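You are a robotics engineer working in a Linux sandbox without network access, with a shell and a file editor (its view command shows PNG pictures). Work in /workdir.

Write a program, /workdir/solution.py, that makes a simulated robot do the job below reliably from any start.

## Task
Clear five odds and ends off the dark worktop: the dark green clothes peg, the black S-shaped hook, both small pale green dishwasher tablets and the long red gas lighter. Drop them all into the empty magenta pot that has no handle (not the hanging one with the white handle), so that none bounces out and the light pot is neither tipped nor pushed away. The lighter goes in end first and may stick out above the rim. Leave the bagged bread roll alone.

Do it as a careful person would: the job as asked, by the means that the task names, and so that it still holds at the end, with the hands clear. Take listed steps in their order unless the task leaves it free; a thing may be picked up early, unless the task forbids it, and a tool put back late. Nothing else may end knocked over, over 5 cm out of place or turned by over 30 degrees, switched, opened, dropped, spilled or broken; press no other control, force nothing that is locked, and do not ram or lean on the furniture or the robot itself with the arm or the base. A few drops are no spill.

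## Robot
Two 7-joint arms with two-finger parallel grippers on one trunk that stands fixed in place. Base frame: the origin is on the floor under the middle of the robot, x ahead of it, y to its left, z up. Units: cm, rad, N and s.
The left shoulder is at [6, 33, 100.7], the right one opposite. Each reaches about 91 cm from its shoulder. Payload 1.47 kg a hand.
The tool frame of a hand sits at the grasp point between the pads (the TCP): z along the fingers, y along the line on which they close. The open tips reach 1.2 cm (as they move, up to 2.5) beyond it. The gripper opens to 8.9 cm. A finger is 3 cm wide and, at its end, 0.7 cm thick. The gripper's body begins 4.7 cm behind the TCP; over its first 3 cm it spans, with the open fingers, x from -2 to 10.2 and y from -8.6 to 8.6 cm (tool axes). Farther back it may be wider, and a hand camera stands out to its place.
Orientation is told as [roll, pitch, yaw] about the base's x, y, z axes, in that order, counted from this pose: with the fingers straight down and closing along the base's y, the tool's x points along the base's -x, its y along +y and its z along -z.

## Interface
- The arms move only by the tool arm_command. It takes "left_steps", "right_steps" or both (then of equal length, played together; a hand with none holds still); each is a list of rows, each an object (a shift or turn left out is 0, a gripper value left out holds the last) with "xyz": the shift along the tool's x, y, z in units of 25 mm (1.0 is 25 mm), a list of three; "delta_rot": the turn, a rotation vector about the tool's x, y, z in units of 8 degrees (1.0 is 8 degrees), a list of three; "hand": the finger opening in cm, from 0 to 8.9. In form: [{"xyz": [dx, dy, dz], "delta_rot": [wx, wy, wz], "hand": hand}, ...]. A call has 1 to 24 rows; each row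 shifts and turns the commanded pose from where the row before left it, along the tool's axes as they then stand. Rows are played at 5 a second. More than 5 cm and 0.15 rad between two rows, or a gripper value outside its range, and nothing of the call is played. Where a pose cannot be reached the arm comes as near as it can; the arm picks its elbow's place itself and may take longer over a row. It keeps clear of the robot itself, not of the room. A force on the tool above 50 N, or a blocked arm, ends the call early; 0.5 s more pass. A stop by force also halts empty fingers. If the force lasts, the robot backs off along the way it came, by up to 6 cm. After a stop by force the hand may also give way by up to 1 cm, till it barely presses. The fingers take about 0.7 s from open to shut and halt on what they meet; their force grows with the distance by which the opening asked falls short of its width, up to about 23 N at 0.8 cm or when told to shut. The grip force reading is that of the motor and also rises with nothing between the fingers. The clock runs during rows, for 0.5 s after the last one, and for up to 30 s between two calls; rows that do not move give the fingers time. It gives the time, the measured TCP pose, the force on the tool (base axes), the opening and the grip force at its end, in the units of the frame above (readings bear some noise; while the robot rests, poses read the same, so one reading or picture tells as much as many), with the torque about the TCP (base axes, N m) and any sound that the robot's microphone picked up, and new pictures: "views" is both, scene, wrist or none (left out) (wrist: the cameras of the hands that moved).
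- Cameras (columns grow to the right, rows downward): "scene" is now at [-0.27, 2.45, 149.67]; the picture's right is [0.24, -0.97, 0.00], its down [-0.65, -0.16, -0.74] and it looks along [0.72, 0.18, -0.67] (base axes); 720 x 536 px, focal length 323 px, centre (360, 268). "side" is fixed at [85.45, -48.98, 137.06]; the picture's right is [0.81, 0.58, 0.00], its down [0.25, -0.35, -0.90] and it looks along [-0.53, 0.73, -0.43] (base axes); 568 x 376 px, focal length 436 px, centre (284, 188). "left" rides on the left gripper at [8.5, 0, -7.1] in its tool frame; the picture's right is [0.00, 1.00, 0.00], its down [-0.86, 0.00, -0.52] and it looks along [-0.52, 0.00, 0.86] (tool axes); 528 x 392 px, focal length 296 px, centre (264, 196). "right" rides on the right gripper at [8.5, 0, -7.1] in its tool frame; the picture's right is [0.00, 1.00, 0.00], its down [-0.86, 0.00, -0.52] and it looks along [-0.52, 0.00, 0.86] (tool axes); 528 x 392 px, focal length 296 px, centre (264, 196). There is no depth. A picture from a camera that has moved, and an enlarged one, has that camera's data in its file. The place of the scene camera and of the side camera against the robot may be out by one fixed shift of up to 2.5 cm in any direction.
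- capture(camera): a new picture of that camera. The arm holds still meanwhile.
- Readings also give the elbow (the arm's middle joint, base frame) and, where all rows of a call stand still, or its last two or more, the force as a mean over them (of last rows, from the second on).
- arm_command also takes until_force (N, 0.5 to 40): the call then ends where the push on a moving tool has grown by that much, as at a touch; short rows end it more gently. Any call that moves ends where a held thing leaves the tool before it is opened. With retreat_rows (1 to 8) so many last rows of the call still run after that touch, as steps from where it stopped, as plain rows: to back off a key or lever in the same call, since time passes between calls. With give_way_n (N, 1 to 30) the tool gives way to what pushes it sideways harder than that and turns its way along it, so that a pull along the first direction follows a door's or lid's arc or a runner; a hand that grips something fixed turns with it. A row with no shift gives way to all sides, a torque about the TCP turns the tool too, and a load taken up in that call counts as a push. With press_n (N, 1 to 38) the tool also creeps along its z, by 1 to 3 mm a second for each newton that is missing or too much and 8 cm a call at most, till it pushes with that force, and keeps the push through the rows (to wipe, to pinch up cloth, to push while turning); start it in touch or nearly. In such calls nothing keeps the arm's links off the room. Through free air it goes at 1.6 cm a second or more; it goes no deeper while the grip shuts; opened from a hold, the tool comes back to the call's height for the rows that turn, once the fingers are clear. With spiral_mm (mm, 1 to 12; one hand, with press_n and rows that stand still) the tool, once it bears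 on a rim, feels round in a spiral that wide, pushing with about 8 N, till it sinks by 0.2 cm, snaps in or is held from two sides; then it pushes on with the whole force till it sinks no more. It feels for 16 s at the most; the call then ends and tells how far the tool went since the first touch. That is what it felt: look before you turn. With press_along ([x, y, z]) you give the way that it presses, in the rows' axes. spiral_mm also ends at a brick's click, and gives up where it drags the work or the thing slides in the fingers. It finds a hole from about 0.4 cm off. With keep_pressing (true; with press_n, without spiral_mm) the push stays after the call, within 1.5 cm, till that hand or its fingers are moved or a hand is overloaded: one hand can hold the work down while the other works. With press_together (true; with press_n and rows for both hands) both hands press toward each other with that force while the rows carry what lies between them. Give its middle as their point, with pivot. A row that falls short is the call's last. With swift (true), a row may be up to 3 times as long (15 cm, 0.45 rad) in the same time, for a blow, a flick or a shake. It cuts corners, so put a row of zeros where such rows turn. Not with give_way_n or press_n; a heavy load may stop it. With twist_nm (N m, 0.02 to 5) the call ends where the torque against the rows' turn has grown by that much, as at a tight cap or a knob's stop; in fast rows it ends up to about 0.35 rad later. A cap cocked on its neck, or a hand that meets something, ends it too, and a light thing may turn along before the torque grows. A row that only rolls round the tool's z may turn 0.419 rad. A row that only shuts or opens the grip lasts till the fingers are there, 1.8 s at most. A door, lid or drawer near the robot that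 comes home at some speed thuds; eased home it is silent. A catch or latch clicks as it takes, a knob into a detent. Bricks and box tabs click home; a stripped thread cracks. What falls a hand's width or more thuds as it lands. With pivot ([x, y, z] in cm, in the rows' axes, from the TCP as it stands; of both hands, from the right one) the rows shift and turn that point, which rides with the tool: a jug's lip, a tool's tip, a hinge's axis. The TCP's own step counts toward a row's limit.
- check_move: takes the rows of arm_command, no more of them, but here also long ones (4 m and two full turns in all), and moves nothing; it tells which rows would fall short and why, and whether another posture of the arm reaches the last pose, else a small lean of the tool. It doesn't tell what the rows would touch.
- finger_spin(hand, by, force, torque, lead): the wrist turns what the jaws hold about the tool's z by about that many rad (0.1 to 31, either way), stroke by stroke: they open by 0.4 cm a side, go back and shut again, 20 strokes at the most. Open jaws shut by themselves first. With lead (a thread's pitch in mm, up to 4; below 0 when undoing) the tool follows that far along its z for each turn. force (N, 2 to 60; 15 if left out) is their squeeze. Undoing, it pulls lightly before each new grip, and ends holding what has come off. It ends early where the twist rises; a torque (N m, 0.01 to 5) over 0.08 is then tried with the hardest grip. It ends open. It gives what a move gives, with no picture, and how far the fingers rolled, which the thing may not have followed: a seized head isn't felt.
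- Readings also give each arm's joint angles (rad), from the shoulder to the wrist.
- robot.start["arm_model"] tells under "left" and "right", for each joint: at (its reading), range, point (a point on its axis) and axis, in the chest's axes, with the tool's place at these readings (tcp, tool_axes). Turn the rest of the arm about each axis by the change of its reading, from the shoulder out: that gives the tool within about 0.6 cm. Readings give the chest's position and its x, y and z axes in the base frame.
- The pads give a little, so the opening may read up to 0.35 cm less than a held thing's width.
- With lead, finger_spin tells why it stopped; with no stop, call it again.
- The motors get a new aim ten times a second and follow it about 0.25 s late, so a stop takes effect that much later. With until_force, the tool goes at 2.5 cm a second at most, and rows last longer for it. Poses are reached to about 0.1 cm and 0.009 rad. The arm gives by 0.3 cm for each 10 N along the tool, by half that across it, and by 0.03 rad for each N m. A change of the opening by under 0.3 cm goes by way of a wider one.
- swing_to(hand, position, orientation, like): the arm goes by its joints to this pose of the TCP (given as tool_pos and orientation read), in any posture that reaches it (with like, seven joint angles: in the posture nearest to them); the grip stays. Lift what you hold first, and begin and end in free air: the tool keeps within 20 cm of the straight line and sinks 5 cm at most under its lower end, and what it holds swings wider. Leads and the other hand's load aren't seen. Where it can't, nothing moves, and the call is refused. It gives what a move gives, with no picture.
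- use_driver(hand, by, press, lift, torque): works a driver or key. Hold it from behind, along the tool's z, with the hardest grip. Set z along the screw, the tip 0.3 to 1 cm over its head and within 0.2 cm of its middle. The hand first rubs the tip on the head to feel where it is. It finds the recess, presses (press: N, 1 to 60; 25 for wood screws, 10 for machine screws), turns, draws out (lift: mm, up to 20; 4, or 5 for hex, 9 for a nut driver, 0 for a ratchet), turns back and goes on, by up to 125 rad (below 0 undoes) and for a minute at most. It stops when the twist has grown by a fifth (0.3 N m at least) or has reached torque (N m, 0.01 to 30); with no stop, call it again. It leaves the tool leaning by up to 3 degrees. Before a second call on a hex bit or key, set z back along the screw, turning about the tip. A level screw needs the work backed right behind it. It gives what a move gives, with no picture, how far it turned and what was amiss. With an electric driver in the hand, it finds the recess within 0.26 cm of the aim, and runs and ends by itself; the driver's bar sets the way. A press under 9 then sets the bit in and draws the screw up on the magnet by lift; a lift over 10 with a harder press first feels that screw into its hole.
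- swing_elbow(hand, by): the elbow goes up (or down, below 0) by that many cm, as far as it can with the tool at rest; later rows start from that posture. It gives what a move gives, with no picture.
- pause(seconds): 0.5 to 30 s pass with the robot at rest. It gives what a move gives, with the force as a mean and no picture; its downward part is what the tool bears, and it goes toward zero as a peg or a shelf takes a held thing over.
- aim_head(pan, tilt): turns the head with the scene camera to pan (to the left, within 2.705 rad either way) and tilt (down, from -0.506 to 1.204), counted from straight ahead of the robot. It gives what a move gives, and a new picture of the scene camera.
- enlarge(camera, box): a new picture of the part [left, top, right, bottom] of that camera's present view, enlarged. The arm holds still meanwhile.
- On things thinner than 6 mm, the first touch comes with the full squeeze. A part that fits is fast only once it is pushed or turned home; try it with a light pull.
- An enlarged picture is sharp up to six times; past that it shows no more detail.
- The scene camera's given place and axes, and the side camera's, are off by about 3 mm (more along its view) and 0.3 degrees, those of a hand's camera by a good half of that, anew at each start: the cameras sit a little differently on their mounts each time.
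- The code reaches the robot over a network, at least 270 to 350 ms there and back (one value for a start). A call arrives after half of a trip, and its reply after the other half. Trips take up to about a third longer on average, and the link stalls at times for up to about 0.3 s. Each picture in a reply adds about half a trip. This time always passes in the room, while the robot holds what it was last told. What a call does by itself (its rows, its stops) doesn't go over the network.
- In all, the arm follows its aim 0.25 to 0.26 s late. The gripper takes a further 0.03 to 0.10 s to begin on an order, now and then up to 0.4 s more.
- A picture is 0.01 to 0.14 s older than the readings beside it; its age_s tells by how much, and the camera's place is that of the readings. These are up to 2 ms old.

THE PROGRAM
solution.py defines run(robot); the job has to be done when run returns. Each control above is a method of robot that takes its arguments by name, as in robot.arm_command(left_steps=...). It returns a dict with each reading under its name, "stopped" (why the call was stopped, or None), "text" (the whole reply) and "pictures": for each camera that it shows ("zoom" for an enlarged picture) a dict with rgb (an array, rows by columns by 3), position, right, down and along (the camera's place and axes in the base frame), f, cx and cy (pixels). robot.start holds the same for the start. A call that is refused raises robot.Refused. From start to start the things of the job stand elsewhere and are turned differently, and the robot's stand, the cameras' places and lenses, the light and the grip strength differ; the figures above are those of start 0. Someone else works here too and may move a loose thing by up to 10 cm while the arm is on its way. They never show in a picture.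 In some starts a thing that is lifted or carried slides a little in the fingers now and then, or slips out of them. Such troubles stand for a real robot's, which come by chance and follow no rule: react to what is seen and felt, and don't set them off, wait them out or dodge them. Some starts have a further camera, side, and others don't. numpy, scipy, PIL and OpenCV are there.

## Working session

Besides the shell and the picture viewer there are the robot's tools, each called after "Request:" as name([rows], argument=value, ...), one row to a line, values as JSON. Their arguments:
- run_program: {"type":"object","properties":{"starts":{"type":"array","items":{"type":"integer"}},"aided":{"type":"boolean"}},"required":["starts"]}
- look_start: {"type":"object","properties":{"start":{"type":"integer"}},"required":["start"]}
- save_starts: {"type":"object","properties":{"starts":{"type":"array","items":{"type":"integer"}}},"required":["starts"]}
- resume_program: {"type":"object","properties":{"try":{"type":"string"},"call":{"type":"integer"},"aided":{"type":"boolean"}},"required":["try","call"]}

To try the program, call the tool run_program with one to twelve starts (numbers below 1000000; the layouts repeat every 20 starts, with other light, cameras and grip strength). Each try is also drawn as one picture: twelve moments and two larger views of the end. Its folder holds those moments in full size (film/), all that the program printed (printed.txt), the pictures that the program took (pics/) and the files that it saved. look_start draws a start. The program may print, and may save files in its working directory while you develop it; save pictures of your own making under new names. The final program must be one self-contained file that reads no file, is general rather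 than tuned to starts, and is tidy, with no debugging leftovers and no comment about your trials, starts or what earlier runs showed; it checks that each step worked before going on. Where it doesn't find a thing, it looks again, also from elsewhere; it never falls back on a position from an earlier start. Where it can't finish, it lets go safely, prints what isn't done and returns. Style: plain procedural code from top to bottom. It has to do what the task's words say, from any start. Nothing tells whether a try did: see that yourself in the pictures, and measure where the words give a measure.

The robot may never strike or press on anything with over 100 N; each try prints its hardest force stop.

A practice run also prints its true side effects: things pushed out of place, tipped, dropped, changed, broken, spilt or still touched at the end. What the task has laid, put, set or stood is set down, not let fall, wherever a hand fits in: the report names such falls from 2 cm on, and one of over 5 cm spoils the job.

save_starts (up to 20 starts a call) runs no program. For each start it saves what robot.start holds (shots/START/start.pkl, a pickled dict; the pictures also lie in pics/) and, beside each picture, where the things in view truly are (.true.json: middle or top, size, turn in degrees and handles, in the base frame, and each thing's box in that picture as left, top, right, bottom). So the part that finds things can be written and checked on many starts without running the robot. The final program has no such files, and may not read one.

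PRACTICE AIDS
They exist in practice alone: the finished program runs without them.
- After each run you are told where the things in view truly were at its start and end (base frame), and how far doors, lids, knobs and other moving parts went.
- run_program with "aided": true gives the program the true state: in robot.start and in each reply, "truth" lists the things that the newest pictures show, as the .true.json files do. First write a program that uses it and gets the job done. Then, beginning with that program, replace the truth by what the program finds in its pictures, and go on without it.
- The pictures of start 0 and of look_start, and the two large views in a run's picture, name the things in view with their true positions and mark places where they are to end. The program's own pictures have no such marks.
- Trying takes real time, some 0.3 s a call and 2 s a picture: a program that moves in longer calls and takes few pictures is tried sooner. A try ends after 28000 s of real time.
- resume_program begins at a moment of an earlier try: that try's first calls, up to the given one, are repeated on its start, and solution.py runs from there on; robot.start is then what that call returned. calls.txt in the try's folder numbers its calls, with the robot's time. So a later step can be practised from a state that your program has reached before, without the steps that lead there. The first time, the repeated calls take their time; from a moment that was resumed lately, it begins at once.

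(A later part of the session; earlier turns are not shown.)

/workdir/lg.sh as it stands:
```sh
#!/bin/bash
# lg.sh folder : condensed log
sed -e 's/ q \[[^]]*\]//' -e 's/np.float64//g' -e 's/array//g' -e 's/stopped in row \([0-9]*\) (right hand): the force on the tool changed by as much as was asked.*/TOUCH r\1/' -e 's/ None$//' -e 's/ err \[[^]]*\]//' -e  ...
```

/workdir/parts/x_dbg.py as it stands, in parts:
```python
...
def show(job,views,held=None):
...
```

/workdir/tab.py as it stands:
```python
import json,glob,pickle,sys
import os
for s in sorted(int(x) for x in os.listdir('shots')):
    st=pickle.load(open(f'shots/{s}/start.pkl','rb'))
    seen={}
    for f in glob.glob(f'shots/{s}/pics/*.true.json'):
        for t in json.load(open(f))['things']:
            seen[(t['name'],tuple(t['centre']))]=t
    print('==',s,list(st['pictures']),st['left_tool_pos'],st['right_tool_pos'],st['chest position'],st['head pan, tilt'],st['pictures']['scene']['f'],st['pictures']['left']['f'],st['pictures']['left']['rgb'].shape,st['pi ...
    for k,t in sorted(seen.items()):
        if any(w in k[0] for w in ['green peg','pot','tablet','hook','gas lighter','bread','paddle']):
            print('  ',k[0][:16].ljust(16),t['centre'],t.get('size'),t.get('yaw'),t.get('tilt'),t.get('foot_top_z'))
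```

Request:
run_program(starts=[42,43,44,45,46,47])

```text
start 42: the program ran to its end; ended at 253 s after 127 calls; force stops 0; side effects: none; picture: runs/011_start42/film.png
truly, at the start (base frame, cm): green peg middle [60.7, 10.8, 87.2], turned 91.0 degrees; magenta pot middle [64.7, -2.8, 92.3], turned -45.0 degrees; dishwasher tablet middle [51.9, 12.3, 87.2], turned 136.0 degrees; black S-hook middle [53.9, 5.2, 87.4], turned 1.0 degrees; dishwasher tablet middle [51.9, -7.7, 87.2], turned 23.0 degrees; red gas lighter middle [80.7, -1.7, 96.5], turned 74.0 degrees; terracotta mug middle [69.7, 26.0, 108.5], turned -2.0 degrees; wooden paddle board middle [63.2, 37.5, 103.2], turned -90.0 degrees; thin wooden board middle [65.4, 42.3, 101.8], turned -90.0 degrees
truly, at the end (base frame, cm): green peg middle [64.6, -3.4, 87.6], turned 64.0 degrees; magenta pot middle [64.7, -2.8, 92.3], turned -45.0 degrees; dishwasher tablet middle [67.0, -2.8, 89.0], turned 66.0 degrees; black S-hook middle [65.9, -3.6, 88.0], turned -33.0 degrees; dishwasher tablet middle [63.4, -1.8, 88.7], turned 72.0 degrees; red gas lighter middle [66.5, -4.3, 95.6], turned 56.0 degrees; peg's jaw middle [64.7, -3.2, 88.4], turned to -0.0 degrees (shut 0.0, open 30.0); wooden paddle board middle [63.2, 37.5, 103.2], turned -90.0 degrees; bread roll in a bag middle [55.8, 43.2, 88.8]; thin wooden board middle [65.4, 42.3, 101.8], turned -90.0 degrees; dishwasher start button middle [48.5, -0.8, 73.0], slid to -0.0 (shut 0.0, open 0.3); terracotta mug middle [69.7, 26.0, 108.5], turned -2.0 degrees; dishwasher program dial middle [47.9, 39.0, 73.5], turned to 0.0 degrees (shut 0.0, open 180.0); washing-up liquid middle [81.6, 12.4, 98.8], turned -24.0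 degrees; tap spout middle [90.3, -19.3, 96.2], turned to 0.0 degrees (shut 0.0, open 22.0)
truly, parts that move: peg's jaw turns from 0 (shut) to 30 (open) degrees: -0 at the start, -0 to -0 on the way, -0 at the end; dishwasher program dial turns from 0 (shut) to 180 (open) degrees: 0 at the start, 0 to 0 on the way, 0 at the end; dishwasher start button slides from 0 (shut) to 3 (open) mm: -0 at the start, -0 to -0 on the way, -0 at the end; tap spout turns from 0 (shut) to 22 (open) degrees: 0 at the start, 0 to 0 on the way, 0 at the end; tap knob turns from 0 (shut) to 85 (open) degrees: 0 at the start, 0 to 0 on the way, 0 at the end; lighter's button slides from 0 (shut) to 3 (open) mm: -0 at the start, -0 to -0 on the way, -0 at the end
Done: all five things are in the pot.

start 43: the program ran to its end; ended at 259 s after 128 calls; force stops 0; side effects: none; picture: runs/011_start43/film.png
truly, at the start (base frame, cm): green peg middle [55.5, 11.1, 87.2], turned -86.0 degrees; magenta pot middle [63.0, 4.0, 92.3], turned -90.0 degrees; dishwasher tablet middle [47.5, 16.5, 87.2], turned -75.0 degrees; black S-hook middle [48.9, 0.2, 87.4], turned 1.0 degrees; dishwasher tablet middle [48.1, 9.6, 87.2], turned -142.0 degrees; red gas lighter middle [72.8, -2.0, 96.5], turned -116.0 degrees; terracotta mug middle [64.7, 21.0, 108.5], turned -2.0 degrees; wooden paddle board middle [58.2, 32.5, 103.2], turned -90.0 degrees; thin wooden board middle [60.4, 37.3, 101.8], turned -90.0 degrees; small steel bowl middle [72.5, 31.3, 114.7], turned -90.0 degrees; steel plate middle [67.9, 41.8, 117.9], turned -128.0 degrees; peg's jaw middle [55.5, 10.9, 88.0], turned to -0.0 degrees (shut 0.0, open 30.0); bread roll in a bag middle [50.8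, 38.2, 88.8]; black and white mug middle [67.0, 32.2, 98.1], turned -102.0 degrees
truly, at the end (base frame, cm): green peg middle [62.5, 4.8, 87.6], turned -117.0 degrees; magenta pot middle [63.0, 4.0, 92.3], turned -90.0 degrees; dishwasher tablet middle [60.8, 3.5, 90.1], turned 36.0 degrees; black S-hook middle [63.9, 3.2, 88.0], turned -43.0 degrees; dishwasher tablet middle [65.0, 4.0, 89.0], turned -124.0 degrees; red gas lighter middle [61.0, 6.1, 96.9], turned -132.0 degrees; wooden paddle board middle [58.2, 32.5, 103.2], turned -90.0 degrees; bread roll in a bag middle [50.8, 38.2, 88.8]; thin wooden board middle [60.4, 37.3, 101.8], turned -90.0 degrees; peg's jaw middle [62.3, 4.6, 88.4], turned to -0.0 degrees (shut 0.0, open 30.0); terracotta mug middle [64.7, 21.0, 108.5], turned -2.0 degrees; dishwasher program dial middle [42.9, 34.0, 73.5], turned to 0.0 degrees (shut 0.0, open 180.0); dishwasher start button middle [43.5, -5.8, 73.0], slid to -0.0 (shut 0.0, open 0.3); black and white mug middle [67.0, 32.2, 98.1], turned -102.0 degrees; steel plate middle [67.9, 41.8, 117.9], turned -128.0 degrees; washing-up liquid middle [76.6, 7.4, 98.8], turned -24.0 degrees
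truly, parts that move: peg's jaw turns from 0 (shut) to 30 (open) degrees: -0 at the start, -0 to -0 on the way, -0 at the end; dishwasher program dial turns from 0 (shut) to 180 (open) degrees: 0 at the start, 0 to 0 on the way, 0 at the end; dishwasher power button slides from 0 (shut) to 3 (open) mm: -0 at the start, -0 to -0 on the way, -0 at the end; lighter's button slides from 0 (shut) to 3 (open) mm: -0 at the start, -0 to -0 on the way, -0 at the end; dishwasher start button slides from 0 (shut) to 3 (open) mm: -0 at the start, -0 to -0 on the way, -0 at the end; tap spout turns from 0 (shut) to 22 (open) degrees: 0 at the start, 0 to 0 on the way, 0 at the end
Done: all five things are in the pot.

start 44: the program ran to its end; ended at 274 s after 133 calls; force stops 0; side effects: none; picture: runs/011_start44/film.png
truly, at the start (base frame, cm): green peg middle [50.3, 16.3, 87.2], turned -58.0 degrees; magenta pot middle [61.9, 2.7, 92.3], turned 142.0 degrees; dishwasher tablet middle [56.6, 13.9, 87.2], turned 77.0 degrees; black S-hook middle [48.9, 0.2, 87.4], turned 1.0 degrees; dishwasher tablet middle [49.1, -11.8, 87.2], turned -160.0 degrees; red gas lighter middle [68.9, -10.3, 96.5], turned 143.0 degrees; terracotta mug middle [64.7, 21.0, 108.5], turned -2.0 degrees; wooden paddle board middle [58.2, 32.5, 103.2], turned -90.0 degrees; peg's jaw middle [50.4, 16.1, 88.0], turned to -0.0 degrees (shut 0.0, open 30.0); thin wooden board middle [60.4, 37.3, 101.8], turned -90.0 degrees; small steel bowl middle [72.5, 31.3, 114.7], turned -90.0 degrees; bread roll in a bag middle [50.8, 38.2, 88.8]; black and white mug middle [67.0, 32.2, 98.1], turned -102.0 degrees; steel plate middle [67.9, 41.8, 117.9], turned -128.0 degrees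; left rubber glove middle [78.3, 29.4, 120.0], turned -91.0 degrees
truly, at the end (base frame, cm): green peg middle [62.2, 2.5, 87.5], turned -6.0 degrees; magenta pot middle [61.8, 2.7, 92.3], turned 142.0 degrees; dishwasher tablet middle [60.5, 1.2, 89.3], turned -102.0 degrees; black S-hook middle [63.4, 2.1, 88.2], turned -37.0 degrees; dishwasher tablet middle [60.6, 4.1, 88.2], turned -173.0 degrees; red gas lighter middle [63.5, 3.3, 95.7], turned 162.0 degrees; wooden paddle board middle [58.2, 32.5, 103.2], turned -90.0 degrees; bread roll in a bag middle [50.8, 38.2, 88.8]; thin wooden board middle [60.4, 37.3, 101.8], turned -90.0 degrees; peg's jaw middle [62.3, 1.7, 87.5], turned to -0.0 degrees (shut 0.0, open 30.0); terracotta mug middle [64.7, 21.0, 108.5], turned -2.0 degrees; dishwasher program dial middle [42.9, 34.0, 73.5], turned to 0.0 degrees (shut 0.0, open 180.0); black and white mug middle [67.0, 32.2, 98.1], turned -102.0 degrees; dishwasher start button middle [43.5, -5.8, 73.0], slid to -0.0 (shut 0.0, open 0.3); steel plate middle [67.9, 41.8, 117.9], turned -128.0 degrees; washing-up liquid middle [76.6, 7.4, 98.8], turned -24.0 degrees
truly, parts that move: peg's jaw turns from 0 (shut) to 30 (open) degrees: -0 at the start, -0 to -0 on the way, -0 at the end; dishwasher program dial turns from 0 (shut) to 180 (open) degrees: 0 at the start, 0 to 0 on the way, 0 at the end; dishwasher power button slides from 0 (shut) to 3 (open) mm: -0 at the start, -0 to -0 on the way, -0 at the end; dishwasher start button slides from 0 (shut) to 3 (open) mm: -0 at the start, -0 to -0 on the way, -0 at the end; tap spout turns from 0 (shut) to 22 (open) degrees: 0 at the start, 0 to 0 on the way, 0 at the end; lighter's button slides from 0 (shut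) to 3 (open) mm: -0 at the start, -0 to -0 on the way, -0 at the end; tap knob turns from 0 (shut) to 85 (open) degrees: 0 at the start, 0 to 0 on the way, 0 at the end
Done: all five things are in the pot.

start 45: the program ran to its end; ended at 244 s after 126 calls; force stops 0; side effects: none; picture: runs/011_start45/film.png
truly, at the start (base frame, cm): green peg middle [59.6, 15.5, 87.2], turned -113.0 degrees; magenta pot middle [68.0, 9.0, 92.3], turned -90.0 degrees; dishwasher tablet middle [52.8, 20.1, 87.2], turned 46.0 degrees; black S-hook middle [53.9, 5.2, 87.4], turned 1.0 degrees; dishwasher tablet middle [62.3, -5.2, 87.2], turned 86.0 degrees; red gas lighter middle [79.6, 0.1, 96.5], turned -75.0 degrees
truly, at the end (base frame, cm): green peg middle [68.4, 7.5, 87.6], turned -167.0 degrees; magenta pot middle [68.0, 9.0, 92.3], turned -90.0 degrees; dishwasher tablet middle [68.5, 9.3, 89.0], turned 37.0 degrees; black S-hook middle [67.1, 8.0, 88.0], turned -145.0 degrees; dishwasher tablet middle [66.6, 11.2, 88.5], turned -116.0 degrees; red gas lighter middle [65.2, 7.8, 96.9], turned -105.0 degrees; lighter's button middle [64.2, 8.6, 96.2], slid to -0.0 (shut 0.0, open 0.3); peg's jaw middle [68.2, 7.5, 88.4], turned to -0.0 degrees (shut 0.0, open 30.0); wooden paddle board middle [63.2, 37.5, 103.2], turned -90.0 degrees; bread roll in a bag middle [55.8, 43.2, 88.8]; thin wooden board middle [65.4, 42.3, 101.8], turned -90.0 degrees; dishwasher start button middle [48.5, -0.8, 73.0], slid to -0.0 (shut 0.0, open 0.3); terracotta mug middle [69.7, 26.0, 108.5], turned -2.0 degrees; dishwasher program dial middle [47.9, 39.0, 73.5], turned to 0.0 degrees (shut 0.0, open 180.0); washing-up liquid middle [81.6, 12.4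, 98.8], turned -24.0 degrees; tap spout middle [90.3, -19.3, 96.2], turned to 0.0 degrees (shut 0.0, open 22.0)
truly, parts that move: peg's jaw turns from 0 (shut) to 30 (open) degrees: -0 at the start, -0 to -0 on the way, -0 at the end; dishwasher program dial turns from 0 (shut) to 180 (open) degrees: 0 at the start, 0 to 0 on the way, 0 at the end; lighter's button slides from 0 (shut) to 3 (open) mm: -0 at the start, -0 to -0 on the way, -0 at the end; dishwasher start button slides from 0 (shut) to 3 (open) mm: -0 at the start, -0 to -0 on the way, -0 at the end; tap spout turns from 0 (shut) to 22 (open) degrees: 0 at the start, 0 to 0 on the way, 0 at the end; water stop cock turns from 0 (shut) to 90 (open) degrees: 90 at the start, 90 to 90 on the way, 90 at the end
Done: all five things are in the pot.

start 46: the program ran to its end; ended at 522 s after 255 calls; force stops 0; side effects: none; picture: runs/011_start46/film.png
truly, at the start (base frame, cm): magenta pot middle [70.5, 3.4, 92.3], turned -161.0 degrees; dishwasher tablet middle [57.9, 7.3, 87.2], turned 110.0 degrees; black S-hook middle [58.9, 0.2, 87.4], turned 1.0 degrees; dishwasher tablet middle [66.2, -11.5, 87.2], turned -44.0 degrees; red gas lighter middle [78.0, -6.8, 96.5], turned 70.0 degrees; terracotta mug middle [74.7, 21.0, 108.5], turned -2.0 degrees; wooden paddle board middle [68.2, 32.5, 103.2], turned -90.0 degrees
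truly, at the end (base frame, cm): magenta pot middle [70.5, 3.4, 92.3], turned -161.0 degrees; dishwasher tablet middle [57.9, 7.3, 87.2], turned 110.0 degrees; black S-hook middle [58.9, 0.2, 87.4], turned 1.0 degrees; dishwasher tablet middle [66.2, -11.5, 87.2], turned -44.0 degrees; red gas lighter middle [78.0, -6.8, 96.5], turned 70.0 degrees; lighter's button middle [79.0, -7.6, 95.8], slid to -0.0 (shut 0.0, open 0.3); peg's jaw middle [71.1, 2.7, 87.5], turned to -0.0 degrees (shut 0.0, open 30.0); bread roll in a bag middle [60.8, 38.2, 88.8]; wooden paddle board middle [68.2, 32.5, 103.2], turned -90.0 degrees; dishwasher start button middle [53.5, -5.8, 73.0], slid to -0.0 (shut 0.0, open 0.3); terracotta mug middle [74.7, 21.0, 108.5], turned -2.0 degrees; thin wooden board middle [70.4, 37.3, 101.8], turned -90.0 degrees; washing-up liquid middle [86.6, 7.4, 98.8], turned -24.0 degrees; dishwasher program dial middle [52.9, 34.0, 73.5], turned to 0.0 degrees (shut 0.0, open 180.0); tap spout middle [95.3, -24.3, 96.2], turned to 0.0 degrees (shut 0.0, open 22.0)
truly, parts that move: peg's jaw turns from 0 (shut) to 30 (open) degrees: -0 at the start, -0 to -0 on the way, -0 at the end; dishwasher program dial turns from 0 (shut) to 180 (open) degrees: 0 at the start, 0 to 0 on the way, 0 at the end; lighter's button slides from 0 (shut) to 3 (open) mm: -0 at the start, -0 to -0 on the way, -0 at the end; dishwasher start button slides from 0 (shut) to 3 (open) mm: -0 at the start, -0 to -0 on the way, -0 at the end; tap spout turns from 0 (shut) to 22 (open) degrees: 0 at the start, 0 to 0 on the way, 0 at the end
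Not done: still on the worktop: ['hook', 'tablet', 'tablet', 'lighter'] not found: []

start 47: the program ran to its end; ended at 304 s after 155 calls; force stops 0; side effects: none; picture: runs/011_start47/film.png
truly, at the start (base frame, cm): green peg middle [64.6, -6.7, 87.2], turned 164.0 degrees; magenta pot middle [69.1, 8.7, 92.3], turned -8.0 degrees; dishwasher tablet middle [59.0, 10.3, 87.2], turned 16.0 degrees; black S-hook middle [53.9, 0.2, 87.4], turned 1.0 degrees; dishwasher tablet middle [52.0, -13.0, 87.2], turned 34.0 degrees; red gas lighter middle [73.8, -9.6, 96.5], turned -127.0 degrees; terracotta mug middle [69.7, 21.0, 108.5], turned -2.0 degrees; wooden paddle board middle [63.2, 32.5, 103.2], turned -90.0 degrees; thin wooden board middle [65.4, 37.3, 101.8], turned -90.0 degrees; bread roll in a bag middle [55.8, 38.2, 88.8]
truly, at the end (base frame, cm): green peg middle [70.0, 8.4, 87.5], turned 60.0 degrees; magenta pot middle [69.0, 8.7, 92.3], turned -8.0 degrees; dishwasher tablet middle [70.0, 7.6, 89.2], turned -167.0 degrees; black S-hook middle [68.7, 9.3, 88.3], turned -9.0 degrees; dishwasher tablet middle [67.5, 9.4, 87.9], turned -43.0 degrees; red gas lighter middle [68.3, 7.0, 95.7], turned -136.0 degrees; wooden paddle board middle [63.2, 32.5, 103.2], turned -90.0 degrees; bread roll in a bag middle [55.8, 38.2, 88.8]; thin wooden board middle [65.4, 37.3, 101.8], turned -90.0 degrees; peg's jaw middle [69.4, 9.0, 87.5], turned to -0.0 degrees (shut 0.0, open 30.0); dishwasher start button middle [48.5, -5.8, 73.0], slid to -0.0 (shut 0.0, open 0.3); terracotta mug middle [69.7, 21.0, 108.5], turned -2.0 degrees; dishwasher program dial middle [47.9, 34.0, 73.5], turned to 0.0 degrees (shut 0.0, open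 180.0); washing-up liquid middle [81.6, 7.4, 98.8], turned -24.0 degrees; tap spout middle [90.3, -24.3, 96.2], turned to 0.0 degrees (shut 0.0, open 22.0); black and white mug middle [72.0, 32.2, 98.1], turned -102.0 degrees
truly, parts that move: dishwasher program dial turns from 0 (shut) to 180 (open) degrees: 0 at the start, 0 to 0 on the way, 0 at the end; dishwasher power button slides from 0 (shut) to 3 (open) mm: -0 at the start, -0 to -0 on the way, -0 at the end; lighter's button slides from 0 (shut) to 3 (open) mm: -0 at the start, -0 to -0 on the way, -0 at the end; peg's jaw turns from 0 (shut) to 30 (open) degrees: -0 at the start, -0 to -0 on the way, -0 at the end; dishwasher start button slides from 0 (shut) to 3 (open) mm: -0 at the start, -0 to -0 on the way, -0 at the end; tap spout turns from 0 (shut) to 22 (open) degrees: 0 at the start, 0 to 0 on the way, 0 at the end; tap knob turns from 0 (shut) to 85 (open) degrees: 0 at the start, 0 to 0 on the way, 0 at the end
Done: all five things are in the pot.
```

```bash
cd /workdir && ./lg.sh 011_start46 | head -90
```

```text
 swing t 2.3 left [-0.026, -0.248, 0.18, 1.6, -0.002, 1.798, -2.396] [42.58, 26.74, 120.45]
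 swing t 8.2 left [-0.504, -1.311, 0.003, 2.709, 0.681, 1.482, 1.948] [29.29, 28.6, 110.12]
pot [70.49 3.47 86.35] 0.761991519558562 corner
 mv t 15.2 [ 55.5 -10.62 113.42 -2.29 0.18 -0.41] gap 8.88 F [0.2, -0.2, 0.2]
 mv t 17.1 [ 59.19 -9.96 111.39 -2.73 0.21 -0.5 ] gap 8.88 F [-0.2, 0.1, 0.7]
 edges 0.24 0.21
pot [70.59 3.73 86.78] 0.7492080056182296 corner [ 54.49 -15.02 86.78]
 look3 pot [70.61 3.73 86.78] True 0.68 lig* r0 [78.1 -6.6] y70 e0.96 | hoo* r0 [59.1 0.8] y89 e0.00 | tab* r0 [58. 7.7] y-69 e0.22 | tab* r0 [ 66.3 -11.2] y136 e0.24
 mv t 23.4 [ 59.79 9.5 111.81 -2.47 0.33 -0.42] gap 8.88 F [1.5, 0.4, 0.6]
 look4 pot [70.62 3.7 86.78] True 0.6 lig r0 [78.1 -6.6] y70 e0.96 | tab r0 [ 66.3 -11.2] y136 e0.24 | peg* r0 [71.1 15.1] y-176 e0.21 | hoo* r0 [59.1 0.8] y89 e0.00 | tab* r0 [57.9 7.6] y114 e0.36
 mv t 29.3 [ 67.48 1.92 111.81 -2.63 0.27 -0.47] gap 8.88 F [0.5, 0.3, 0.6]
 look5 pot [70.61 3.67 86.78] True 0.55 lig* r0 [78.1 -6.5] y-114 e0.84 | peg* r0 [71.2 15.1] y-174 e0.29 | hoo* r0 [59.1 0.8] y88 e0.00 | tab* r0 [57.9 7.6] y112 e0.22 | tab* r0 [ 66.2 -11.4] y136 e0.20
== peg [71.16 15.08 86.78] [69.36 14.9 89.84 0.1 0.07 -0.73] 3.2 0.72
 gap 3.2 3.26 0.1 [0.3, -0.1, -0.3]
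 mv t 40.4 [59.84 8.58 98.94 -0.44 0.11 -0.68] gap 3.26 F [0.6, 0.1, 0.6]
 mv t 42.4 [64.03 14.39 95.78 0.1 0.07 -0.73] gap 3.26 F [-0.1, 0.0, 0.3]
 look6 pot [70.61 3.67 86.78] False 0.55 lig r0 [78.1 -6.5] y-114 e0.84 | hoo r0 [59.1 0.8] y88 e0.00 | tab r0 [57.9 7.6] y112 e0.22 | tab r0 [ 66.2 -11.4] y136 e0.20 | peg* r0 [69.5 14.6] y-175 e0.67 | hoo* r2 [78.3 9.2] y-25 e0.00
 at hover (True, (1.71)) (([67.82, 14.5 , 89.89, 0.08, 0.05, -0.61]), 3.2, (1.18))
 gap 3.2 3.26 0.0 [-0.2, 0.0, 0.2]
 mv t 48.3 [63.24 14.16 96.44 0.08 0.05 -0.61] gap 3.26 F [-0.2, 0.1, 0.2]
 look7 pot [70.61 3.67 86.78] False 0.55 lig r0 [78.1 -6.5] y-114 e0.84 | hoo r0 [59.1 0.8] y88 e0.00 | tab r0 [57.9 7.6] y112 e0.22 | tab r0 [ 66.2 -11.4] y136 e0.20 | hoo r2 [78.3 9.2] y-25 e0.00 | peg* r0 [69.7 14.6] y-175 e0.49
 at hover (True, (0.2)) (([68.02, 14.51, 89.89, 0.07, 0.05, -0.61]), 3.2, (0.99))
 gap 3.2 3.26 0.1 [-0.2, 0.8, -0.8]
 mv t 54.8 [63.44 14.17 96.44 0.07 0.05 -0.61] gap 3.26 F [-1.1, 0.4, -0.3]
 mv t 56.3 [65.44 14.32 93.57 0.07 0.05 -0.61] gap 3.26 F [-0.2, 0.2, -0.3]
 mv t 58.7 [67.33 14.46 90.87 0.07 0.05 -0.61] gap 3.26 F [0.5, 0.4, -0.5]
 mv t 62.3 [67.99 14.56 89.4 0.08 0.05 -0.61] gap 3.26 F [0.5, 0.2, 0.5] TOUCH r13
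 mv t 63.3 [68.02 14.51 89.64 0.07 0.05 -0.61] gap 3.26 F [-0.2, -0.3, 0.5]
 gap 0 0.99 19.7 [-0.1, -0.4, 0.4]
 mv t 66.0 [66.59 14.4 91.68 0.07 0.05 -0.61] gap 0.99 F [-0.5, 0.2, 0.5]
 mv t 73.3 [ 65.98 5.94 105.39 -1.51 0.13 -0.44] gap 0.99 F [-0.2, 0.4, 0.6]
 mv t 76.5 [ 69.4 3.04 106.51 -2.62 0.18 -0.32] gap 0.99 F [0.6, -0.9, -0.9]
 look8 pot [70.65 3.68 86.78] True 0.61 lig r0 [78.1 -6.5] y-114 e0.84 | hoo r0 [59.1 0.8] y88 e0.00 | tab r0 [57.9 7.6] y112 e0.22 | tab r0 [ 66.2 -11.4] y136 e0.20 | hoo r2 [78.3 9.2] y-25 e0.00
 over pot True (([70.21, 3.5 , 97.08, -2.62, 0.18, -0.32]), (1.12))
 mv t 79.0 [ 69.44 3.05 106.51 -2.62 0.18 -0.32] gap 0.99 F [-0.4, 0.1, 0.3]
 mv t 81.5 [70.21 3.5 97.08 -2.62 0.18 -0.32] gap 0.99 F [0.0, -0.2, 0.0]
 gap 2.19 2.16 0.1 [0.2, 0.2, -0.4]
 mv t 85.0 [ 69.44 3.05 106.51 -2.62 0.18 -0.32] gap 2.16 F [0.1, -0.3, 0.0]
 mv t 86.5 [ 67.52 1.9 111.81 -2.63 0.27 -0.47] gap 2.16 F [-0.7, -0.3, -0.8]
 look9 pot [70.66 3.66 86.78] True 0.6 hoo r0 [59.1 0.8] y88 e0.00 | lig* r0 [78.1 -6.5] y64 e0.78 | tab* r0 [ 66.2 -11.3] y137 e0.28 | tab* r0 [57.9 7.8] y106 e0.65
 change 11.43 ['peg']
== hook [59.1 0.77 86.78] [59.1 0.93 89.81 -1.59 0.61 -0.01] 5.899999999999994 2.02
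 gap 5.899999999999994 5.84 0.1 [0.2, -0.3, 0.1]
 mv t 94.8 [59.01 -3.66 96.36 -1.59 0.61 -0.01] gap 5.84 F [-0.5, -0.4, -0.5]
 look10 pot [70.24 3.74 86.78] True 1.13 lig r0 [78.1 -6.5] y64 e0.78 | tab r0 [ 66.2 -11.3] y137 e0.28 | hoo* r0 [58.8 0.7] y89 e0.00 | tab* r0 [57.7 7.6] y-69 e0.26
 at hover (True, (0.26)) (([58.85, 0.87, 89.81, -1.57, 0.61, -0. ]), (5.900000000000001), (1.92))
 gap 5.900000000000001 5.84 0.1 [0.2, -0.1, -0.8]
 mv t 101.9 [58.83 -3.72 96.36 -1.57 0.61 -0. ] gap 5.84 F [-0.5, 0.0, 0.3]
 mv t 103.3 [58.84 -1.71 93.5 -1.57 0.61 -0. ] gap 5.84 F [-0.5, -0.2, -0.4]
 mv t 105.8 [58.84 0.18 90.79 -1.57 0.61 -0. ] gap 5.84 F [-0.2, -0.2, -0.6]
 mv t 109.2 [58.85 0.87 88.91 -1.57 0.61 -0. ] gap 5.86 F [-1.0, -0.9, 3.4]
 gap 5.900000000000001 5.86 0.8 [-0.4, -0.4, 2.6]
 mv t 112.3 [58.83 -3.72 96.36 -1.57 0.61 -0. ] gap 5.84 F [0.3, -0.7, -1.1]
 mv t 116.1 [ 56.06 -1.16 111.81 -2.58 0.29 -0.46] gap 5.84 F [1.1, 0.2, 1.0]
 look11 pot [70.52 3.65 86.78] True 1.03 lig* r0 [78.1 -6.5] y63 e0.74 | hoo* r0 [59.1 0.8] y89 e0.00 | tab* r0 [ 66.3 -11.3] y133 e0.20 | tab* r0 [58. 7.6] y105 e0.28
== hook [59.1 0.82 86.78] [59.04 1.08 89.76 -1.75 0.36 -0.07] 5.899999999999994 1.94
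 gap 5.899999999999994 5.84 0.1 [0.3, -0.8, 0.6]
 mv t 127.7 [58.52 -1.73 97.23 -1.75 0.36 -0.07] gap 5.84 F [0.0, 0.3, 0.1]
 look12 pot [70.26 3.76 86.78] True 1.2 lig r0 [78.1 -6.5] y63 e0.74 | tab r0 [ 66.3 -11.3] y133 e0.20 | hoo* r0 [58.9 0.8] y90 e0.00 | tab* r0 [57.8 7.7] y111 e0.16
 at hover (True, (0.21)) (([58.83, 1.11, 89.76, -1.74, 0.36, -0.06]), (5.900000000000001), (1.9))
 gap 5.900000000000001 5.84 0.0 [-0.3, 0.1, 0.2]
 mv t 136.1 [58.34 -1.71 97.23 -1.74 0.36 -0.06] gap 5.84 F [-0.9, -0.1, -0.8]
 mv t 137.5 [58.55 -0.48 93.96 -1.74 0.36 -0.06] gap 5.84 F [0.1, 0.5, -0.3]
 mv t 140.0 [58.76 0.69 90.88 -1.74 0.36 -0.06] gap 5.84 F [0.4, -0.5, -0.1]
 mv t 143.5 [58.83 1.11 88.86 -1.74 0.36 -0.06] gap 5.84 F [-0.3, -0.4, 1.0]
 gap 5.900000000000001 5.84 0.4 [-0.3, 0.3, 2.0]
 mv t 146.7 [58.34 -1.71 97.23 -1.74 0.36 -0.06] gap 5.83 F [0.3, 0.1, 0.7]
 mv t 150.0 [ 56.06 -1.11 111.81 -2.57 0.29 -0.46] gap 5.83 F [0.1, -0.6, 0.0]
 look13 pot [70.53 3.65 86.78] True 1.11 lig* r0 [78.1 -6.5] y-116 e0.81 | hoo* r0 [59.1 0.8] y89 e0.00 | tab* r0 [ 66.3 -11.3] y134 e0.22 | tab* r0 [58.1 7.6] y105 e0.33
== hook [59.13 0.82 86.78] [59.07 1.08 89.76 -1.76 0.36 -0.07] 5.899999999999994 1.94
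 gap 5.899999999999994 5.83 0.0 [1.0, 0.7, -0.1]
 mv t 157.6 [58.55 -1.74 97.23 -1.76 0.36 -0.07] gap 5.83 F [0.0, -0.7, -0.3]
 look14 pot [70.28 3.81 86.78] True 1.21 lig r0 [78.1 -6.5] y-116 e0.81 | tab r0 [ 66.3 -11.3] y134 e0.22 | hoo* r0 [58.9 0.9] y89 e0.00 | tab* r0 [57.8 7.7] y-68 e0.18
 at hover (True, (0.22)) (([58.86, 1.15, 89.76, -1.75, 0.36, -0.06]), (5.899999999999994), (1.93))
 gap 5.899999999999994 5.83 0.0 [-1.1, 0.2, -0.2]
 mv t 165.3 [58.35 -1.68 97.23 -1.75 0.36 -0.06] gap 5.83 F [0.0, 0.5, -0.4]
 mv t 166.7 [58.58 -0.44 93.96 -1.75 0.36 -0.06] gap 5.83 F [-0.4, 0.2, 0.1]
 mv t 169.2 [58.78 0.72 90.88 -1.75 0.36 -0.06] gap 5.83 F [0.0, 0.3, 0.1]
 mv t 172.7 [58.86 1.15 88.86 -1.75 0.36 -0.06] gap 5.83 F [0.0, 0.9, 0.9]
 gap 5.899999999999994 5.83 0.7 [0.2, -0.5, 1.9]
 mv t 175.8 [58.35 -1.68 97.23 -1.75 0.36 -0.06] gap 5.83 F [1.0, 1.2, 0.1]
 mv t 179.0 [ 56.09 -1.11 111.81 -2.57 0.29 -0.46] gap 5.83 F [0.3, -0.4, -0.5]
 look15 pot [70.5 3.68 86.78] True 1.02 lig* r0 [78.1 -6.6] y-114 e0.89 | hoo* r0 [59.1 0.8] y89 e0.00 | tab* r0 [ 66.3 -11.3] y134 e0.24 | tab* r0 [58. 7.6] y-68 e0.24
== hook [59.07 0.78 86.78] [59.01 1.05 89.76 -1.76 0.36 -0.07] 5.900000000000001 2.03
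 gap 5.900000000000001 5.83 0.1 [-0.7, 0.3, 1.1]
 mv t 186.9 [58.47 -1.77 97.23 -1.76 0.36 -0.07] gap 5.83 F [-1.0, 0.5, 0.6]
 look16 pot [70.29 3.79 86.78] True 1.22 lig r0 [78.1 -6.6] y-114 e0.89 | tab r0 [ 66.3 -11.3] y134 e0.24 | hoo* r0 [58.9 0.9] y89 e0.00 | tab* r0 [57.8 7.7] y-69 e0.20
 at hover (True, (0.15)) (([58.87, 1.12, 89.76, -1.75, 0.36, -0.07]), (5.900000000000001), (1.96))
 gap 5.900000000000001 5.83 0.0 [0.4, -0.4, 0.0]
 mv t 194.7 [58.36 -1.7 97.23 -1.75 0.36 -0.07] gap 5.83 F [0.0, -0.4, 0.3]
```

```bash
cd /workdir && for s in 42 43 44 45 47; do echo START $s; ./lg.sh 011_start$s | grep -E "spot|held|in pot|change|stopped|LET|gap 0|^==" | cut -c1-150; done
```

```text
START 42
== peg [60.77 10.61 86.51] [60.78 10.32 89.5 -1.53 0.24 0.01] 3.2 2.15
 gap 0 1.2 27.7 [1.0, 0.3, 0.0]
 change 8.3025 ['peg']
== hook [54.01 5.45 86.51] [54.03 6.05 89.11 -1.6 0. -0. ] 5.900000000000001 3.0
 gap 0 3.89 27.9 [0.2, -0.3, -0.8]
 change 5.76 ['peg', 'hook']
== tablet [51.92 12.33 86.51] [51.92 12.33 89.2 -2.33 0. -0. ] 4.6 1.91
 gap 0 2.59 27.8 [-0.1, 1.0, -0.7]
 change 11.834999999999999 ['peg', 'hook', 'tablet']
== tablet [51.91 -7.75 86.51] [51.77 -7.41 89.57 -1.17 -0.34 -0.14] 4.6 1.98
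 gap 0 2.6 27.7 [0.4, 0.0, -0.4]
 change 16.65 ['peg', 'hook', 'tablet', 'tablet']
== lighter [80.71 -1.63 86.51] [ 80.43 -2.12 102.51 -2.09 0.68 -0.39] 5.5 3.0
 gap 0 2.17 28.3 [0.4, -0.9, 0.7]
 held 9.99 [-0.1 -0.42 -0. ] [0.05 0.01 1. ]
 spot [-2.25 -1.2 0.3 ] height 0.13475208410481798
 in pot? 0.36 [[-3.5621581738471733, -0.42275667818251295, 0.8984955891599071], [6.646199882711173, -2.5879915882113402, 17.84285109692391]]
 change 8.6175 ['peg', 'hook', 'tablet', 'tablet', 'lighter']
START 43
== peg [55.57 11.19 86.48] [55.28 11.15 89.4 -1.46 0.02 -0.14] 3.2 1.17
 gap 0 1.24 28.2 [0.8, 0.5, 0.7]
 change 8.5275 ['peg']
== hook [48.9 0.58 86.48] [48.91 1.04 89.26 -1.59 0.12 -0. ] 5.900000000000001 2.15
 gap 0 3.89 28.0 [0.4, 0.0, 0.5]
 change 5.805 ['peg', 'hook']
== tablet [47.33 16.64 86.48] [47.33 16.64 89.18 0.26 0. -0. ] 4.6 2.25
 gap 0 2.6 28.1 [0.9, -0.1, -0.1]
 change 8.594999999999999 ['peg', 'hook', 'tablet']
== tablet [47.98 9.53 86.48] [47.98 9.53 89.18 -4.04 0. -0. ] 4.6 2.4
 gap 0 2.61 27.7 [-0.1, -0.4, -0.4]
 change 15.795 ['peg', 'hook', 'tablet', 'tablet']
== lighter [72.6 -1.95 86.48] [ 72.32 -2.44 102.48 -2.09 0.68 -0.39] 5.5 3.0
 gap 0 2.05 27.5 [-0.1, 1.1, -0.6]
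 held 1.53 [-0.1 -0.09 -0.01] [-0.02 0.06 1. ]
 spot [-1.8 1.8 0.3] height 0.08598264550892054
 in pot? 0.39 [[-1.3535986844250374, 1.657786402144886, 0.3546979319569914], [-2.6276666031126155, 2.4402690304040995, 20.198449388650957]]
 change 8.3475 ['peg', 'hook', 'tablet', 'tablet', 'lighter']
START 44
== peg [50.37 16.39 86.68] [50.04 16.37 89.76 -1.01 -0.03 -0.18] 3.2 2.23
 gap 0 1.26 27.6 [-0.7, 1.0, 1.1]
 change 11.61 ['peg']
== hook [49.13 0.51 86.68] [49.09 0.84 89.58 -1.76 0.24 -0.05] 5.900000000000001 2.07
 gap 0 3.79 27.7 [-0.9, -0.5, 0.4]
 change 8.4375 ['peg', 'hook']
== tablet [ 49.13 -11.94 86.68] [ 49.13 -11.94 89.37 -1.18 0. -0. ] 4.6 3.0
 gap 0 2.58 28.3 [0.9, -0.4, 2.0]
 change 16.0875 ['peg', 'hook', 'tablet']
== tablet [56.63 14.06 86.68] [56.14 14.06 89.78 -0.01 -0. -0.61] 4.6 2.22
 gap 0 2.59 28.0 [0.1, 0.5, 1.1]
 change 8.594999999999999 ['peg', 'hook', 'tablet', 'tablet']
== lighter [ 69. -10.21 86.68] [ 68.57 -9.85 102.68 -3.84 -0.5 -0.6 ] 5.5 3.0
 gap 0 2.04 28.4 [0.0, 0.8, -0.7]
 held 1.82 [-0.12 0.15 -0.01] [ 0.06 -0.05 1. ]
 spot [-2.55 -0.3 0.3 ] height 0.12600933054304164
 in pot? 0.33 [[-3.492465753903325, -0.7493783569207242, 0.5750212415962039], [6.709377827775349, 1.6126193490745422, 17.496999683014764]]
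 change 8.235 ['peg', 'hook', 'tablet', 'tablet', 'lighter']
START 45
== peg [59.78 15.53 86.77] [59.3 15.18 89.83 -2.5 0.44 -0.59] 4.7 2.27
 gap 0 1.24 27.9 [0.5, -1.0, 0.0]
 change 8.1225 ['peg']
== hook [54.18 5.42 86.77] [54.19 5.88 89.54 -1.59 0.12 -0. ] 5.899999999999994 2.15
 gap 0 3.94 27.6 [0.7, 0.8, 0.1]
 change 6.9075 ['peg', 'hook']
== tablet [62.44 -5.27 86.77] [62.44 -5.27 89.47 -3.21 0. -0. ] 4.6 3.0
 gap 0 2.6 27.9 [0.5, 0.2, -0.1]
 change 26.82 ['peg', 'hook', 'tablet']
== tablet [52.84 20.1 86.77] [52.64 19.91 89.7 -2.37 0.17 -0.18] 5.6 1.91
 gap 0 3.63 28.0 [0.9, 0.1, -0.4]
 change 11.9025 ['peg', 'hook', 'tablet', 'tablet']
== lighter [79.71 0.25 86.77] [ 79.43 -0.24 102.77 -2.09 0.68 -0.39] 5.5 3.0
 gap 0 2.75 27.9 [0.1, -0.4, 0.4]
 held 0.93 [-0.07 -0.01 0.38] [ 0. -0.04 1. ]
 spot [-2.4 -0.45 0.3 ] height 0.534868258030869
 in pot? 0.45 [[-2.606741430799701, -0.41633563811458707, 0.11141508971697078], [-3.1782949235657867, -1.820390165272002, 19.953591318388945]]
 change 6.345 ['peg', 'hook', 'tablet', 'tablet', 'lighter']
START 47
== peg [64.86 -6.74 86.76] [64.86 -6.74 89.46 -0.33 0. -0. ] 3.2 2.94
 gap 0 1.21 27.1 [0.6, -0.2, 0.0]
 change 12.0825 ['peg']
== hook [54.21 0.57 86.76] [54.23 1.17 89.37 -1.6 0. -0. ] 5.900000000000001 3.0
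 gap 0 3.93 27.9 [0.1, -0.2, 0.7]
 change 4.2299999999999995 ['peg', 'hook']
== tablet [59.47 10.48 88.56] [59.28 11.25 89.84 -0.26 -0.09 -0.35] 3.4 1.79
== tablet [ 52.01 -12.83 86.76] [ 52.01 -12.83 89.46 -0.98 0. -0. ] 4.6 3.0
 gap 0 2.62 28.0 [-0.4, 0.2, -0.6]
 change 16.537499999999998 ['peg', 'hook', 'tablet']
== tablet [59.05 10.32 86.76] [58.91 10.28 89.56 0.27 0.03 -0.12] 5.6 2.32
 gap 0 3.61 27.7 [0.0, 0.3, 0.5]
 change 10.327499999999999 ['peg', 'hook', 'tablet', 'tablet']
== lighter [73.62 -9.51 86.76] [ 73.25 -9.94 102.76 -2.27 0.6 -0.5 ] 5.5 3.0
 gap 0 2.04 28.3 [-0.5, -0.6, 0.1]
 held 0.74 [-0.03 -0.1 -0.01] [0. 0.07 1. ]
 spot [ 2.4 -0.9 0.3] height 1.5274051055441333
 held 1.47 [-0.06 0.01 -0. ] [ 0.03 -0.05 1. ]
 spot [0.45 2.55 0.3 ] height 1.238309316659766
 in pot? 0.64 [[1.0227735157026103, 3.563312778443679, 1.1185191423505358], [-2.461337475721024, -7.030189558112802, 17.60028721634106]]
 change 8.775 ['peg', 'hook', 'tablet', 'tablet', 'lighter']
```

```bash
cd /workdir && python3 tab.py 2>/dev/null | sed -n 1,22p | cut -c1-220; cat > show.py <<'EOF'
import cv2,numpy as np,sys
# show.py run:idx ... -> /tmp/m.jpg (2 per row)
ims=[]
for a in sys.argv[1:]:
    r,idx=a.split(':')
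    for i in idx.split(','):
        ims.append(cv2.imread('runs/%s/look%03d.jpg'%(r,int(i))))
if len(ims)%2: ims.append(0*ims[0])
M=np.vstack([np.hstack(ims[i:i+2]) for i in range(0,len(ims),2)])
cv2.imwrite('/tmp/m.jpg',cv2.resize(M,None,fx=.85,fy=.85,interpolation=cv2.INTER_AREA))
EOF
./lg.sh 011_start47 | grep -B3 -A14 "== tablet \[59.47" | cut -c1-230; ./lg.sh 011_start42 | grep -A2 "held 9"| cut -c1-100;./lg.sh 011_start44 | grep -A1 "held "| cut -c1-100
```

```text
== 0 ['scene', 'right', 'left', 'side'] [35.76, 15.97, 119.23] [37.68, -10.68, 119.96] [-0.01, 0.02, 100.71] [0.241, 0.733] 322.8 296.0 (392, 528, 3) (536, 720, 3)
   black S-hook     [48.9, 5.2, 87.4] [4.1, 2.9, 6.8] 1.0 76 [85.1, 89.8]
   bread roll in a  [50.7, 43.2, 88.8] None None None None
   dishwasher table [54.7, 14.7, 87.2] [2.6, 3.6, 1.4] 3.0 0 [86.5, 87.9]
   dishwasher table [56.2, -6.6, 87.2] [2.6, 3.6, 1.4] 12.0 0 [86.5, 87.9]
   green peg        [57.4, 1.2, 87.2] [6.0, 1.2, 1.4] -12.0 0 [86.5, 87.9]
   magenta pot      [63.0, 9.0, 92.3] [10.6, 10.3, 11.5] -90.0 0 [86.5, 98.0]
   red gas lighter  [49.1, -3.0, 96.5] [4.1, 2.1, 19.9] 146.0 0 [86.5, 106.4]
   wooden paddle bo [58.2, 37.5, 103.2] [31.0, 2.3, 19.0] -90.0 0 [93.6, 112.7]
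== 1 ['scene', 'right', 'left', 'side'] [30.5, 9.8, 129.35] [35.61, -16.26, 122.44] [0.0, 0.0, 100.72] [-0.29, 0.613] 287.9 296.0 (392, 528, 3) (536, 720, 3)
   black S-hook     [58.9, 0.2, 87.4] [4.1, 2.9, 6.8] 1.0 76 [85.1, 89.8]
   dishwasher table [62.8, 14.1, 87.2] [2.6, 3.6, 1.4] 175.0 0 [86.5, 87.9]
   dishwasher table [70.6, -11.0, 87.2] [2.6, 3.6, 1.4] -159.0 0 [86.5, 87.9]
   green peg        [59.1, -9.8, 87.2] [6.0, 1.2, 1.4] -91.0 0 [86.5, 87.9]
   magenta pot      [70.7, 2.5, 92.3] [10.6, 10.3, 11.5] -122.0 0 [86.5, 98.0]
   red gas lighter  [84.1, -2.9, 96.5] [4.1, 2.1, 19.9] 50.0 0 [86.5, 106.4]
== 2 ['scene', 'right', 'left', 'side'] [35.17, 17.23, 126.44] [36.58, -14.02, 125.4] [0.01, 0.01, 100.7] [0.159, 0.611] 270.9 296.0 (392, 528, 3) (536, 720, 3)
   black S-hook     [53.9, 5.2, 87.4] [4.1, 2.9, 6.8] 1.0 76 [85.1, 89.8]
   dishwasher table [51.9, -7.7, 87.2] [2.6, 3.6, 1.4] 23.0 0 [86.5, 87.9]
   dishwasher table [51.9, 12.3, 87.2] [2.6, 3.6, 1.4] 136.0 0 [86.5, 87.9]
   green peg        [60.7, 10.8, 87.2] [6.0, 1.2, 1.4] 91.0 0 [86.5, 87.9]
   magenta pot      [64.7, -2.8, 92.3] [10.6, 10.3, 11.5] -45.0 0 [86.5, 98.0]
 mv t 107.8 [ 66.14 6.75 111.8 -2.56 0.3 -0.45] gap 5.15 F [-0.2, 0.1, -0.4]
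 look10 pot [69.16 8.7 86.76] True 0.7 tab r2 [59.5 10.5] y165 e0.70 | tab r0 [ 52. -12.8] y33 e0.42 | lig* r0 [73.6 -9.5] y-127 e0.81
 change 4.2299999999999995 ['peg', 'hook']
== tablet [59.47 10.48 88.56] [59.28 11.25 89.84 -0.26 -0.09 -0.35] 3.4 1.79
 gap 3.4 3.38 0.1 [0.2, 0.9, 0.0]
 mv t 118.5 [56.41 11.09 98.26 -0.41 -0.07 -0.36] gap 3.38 F [-0.4, 0.3, 0.6]
 mv t 119.8 [56.51 11.99 97.31 -0.26 -0.09 -0.35] gap 3.38 F [1.0, 0.4, -0.6]
 look11 pot [68.38 8.74 86.76] True 0.66 tab r0 [ 52. -12.8] y33 e0.42 | lig r0 [73.6 -9.5] y-127 e0.81 | tab* r0 [58.5 10.5] y15 e0.32
 at hover (True, (2.54)) (([58.37, 10.43, 89.56, 0.27, 0.03, -0.12]), 5.6, (2.14))
 gap 5.6 5.56 0.0 [0.7, 0.2, 0.5]
 mv t 130.5 [57.43 10.17 97.5 0.27 0.03 -0.12] gap 5.56 F [0.3, 0.2, -0.6]
 look12 pot [68.46 8.61 86.76] True 0.84 tab r0 [ 52. -12.8] y33 e0.42 | lig r0 [73.6 -9.5] y-127 e0.81 | tab* r0 [58.6 10.3] y-162 e0.30
 at hover (True, (0.24)) (([58.5 , 10.22, 89.56, 0.3 , 0.04, -0.12]), 5.6, (2.01))
 gap 5.6 5.56 0.1 [0.3, 0.5, -0.2]
 mv t 135.4 [57.57 9.93 97.5 0.3 0.04 -0.12] gap 5.56 F [1.0, -1.3, 0.7]
 mv t 136.8 [57.97 10.05 94.03 0.3 0.04 -0.12] gap 5.56 F [0.0, -0.6, -0.1]
 mv t 139.2 [58.36 10.17 90.75 0.3 0.04 -0.12] gap 5.56 F [-0.6, 0.1, 0.3]
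 mv t 142.7 [58.5 10.22 88.66 0.3 0.04 -0.12] gap 5.59 F [-0.6, -1.2, 2.9]
 held 9.99 [-0.1 -0.42 -0. ] [0.05 0.01 1. ]
 look19 pot [64.81 -2.71 86.51] True 0.49 
 over pot True (([ 63.09, -4.77, 102.78, -2.11, 0.7 , -0.36]), (2.64))
 held 1.82 [-0.12 0.15 -0.01] [ 0.06 -0.05 1. ]
 look20 pot [62.03 2.9 86.68] True 0.79 
```

```bash
cd /workdir && python3 tab.py 2>/dev/null | grep -A7 "== 6" | grep peg; python3 show.py 011_start46:5,6,7 011_start47:9,11 011_start42:19 011_start44:20 011_start41:20 2>&1 | tail -1;  python3 show.py 011_start46:5,6,7 011_start47:9,11 011_start42:19 011_start44:20 010_start41:20
```

```text
   green peg        [70.8, 14.8, 87.2] [6.0, 1.2, 1.4] -175.0 0 [86.5, 87.9]
ValueError: all the input arrays must have same number of dimensions, but the array at index 0 has 3 dimension(s) and the array at index 1 has 1 dimension(s)
```

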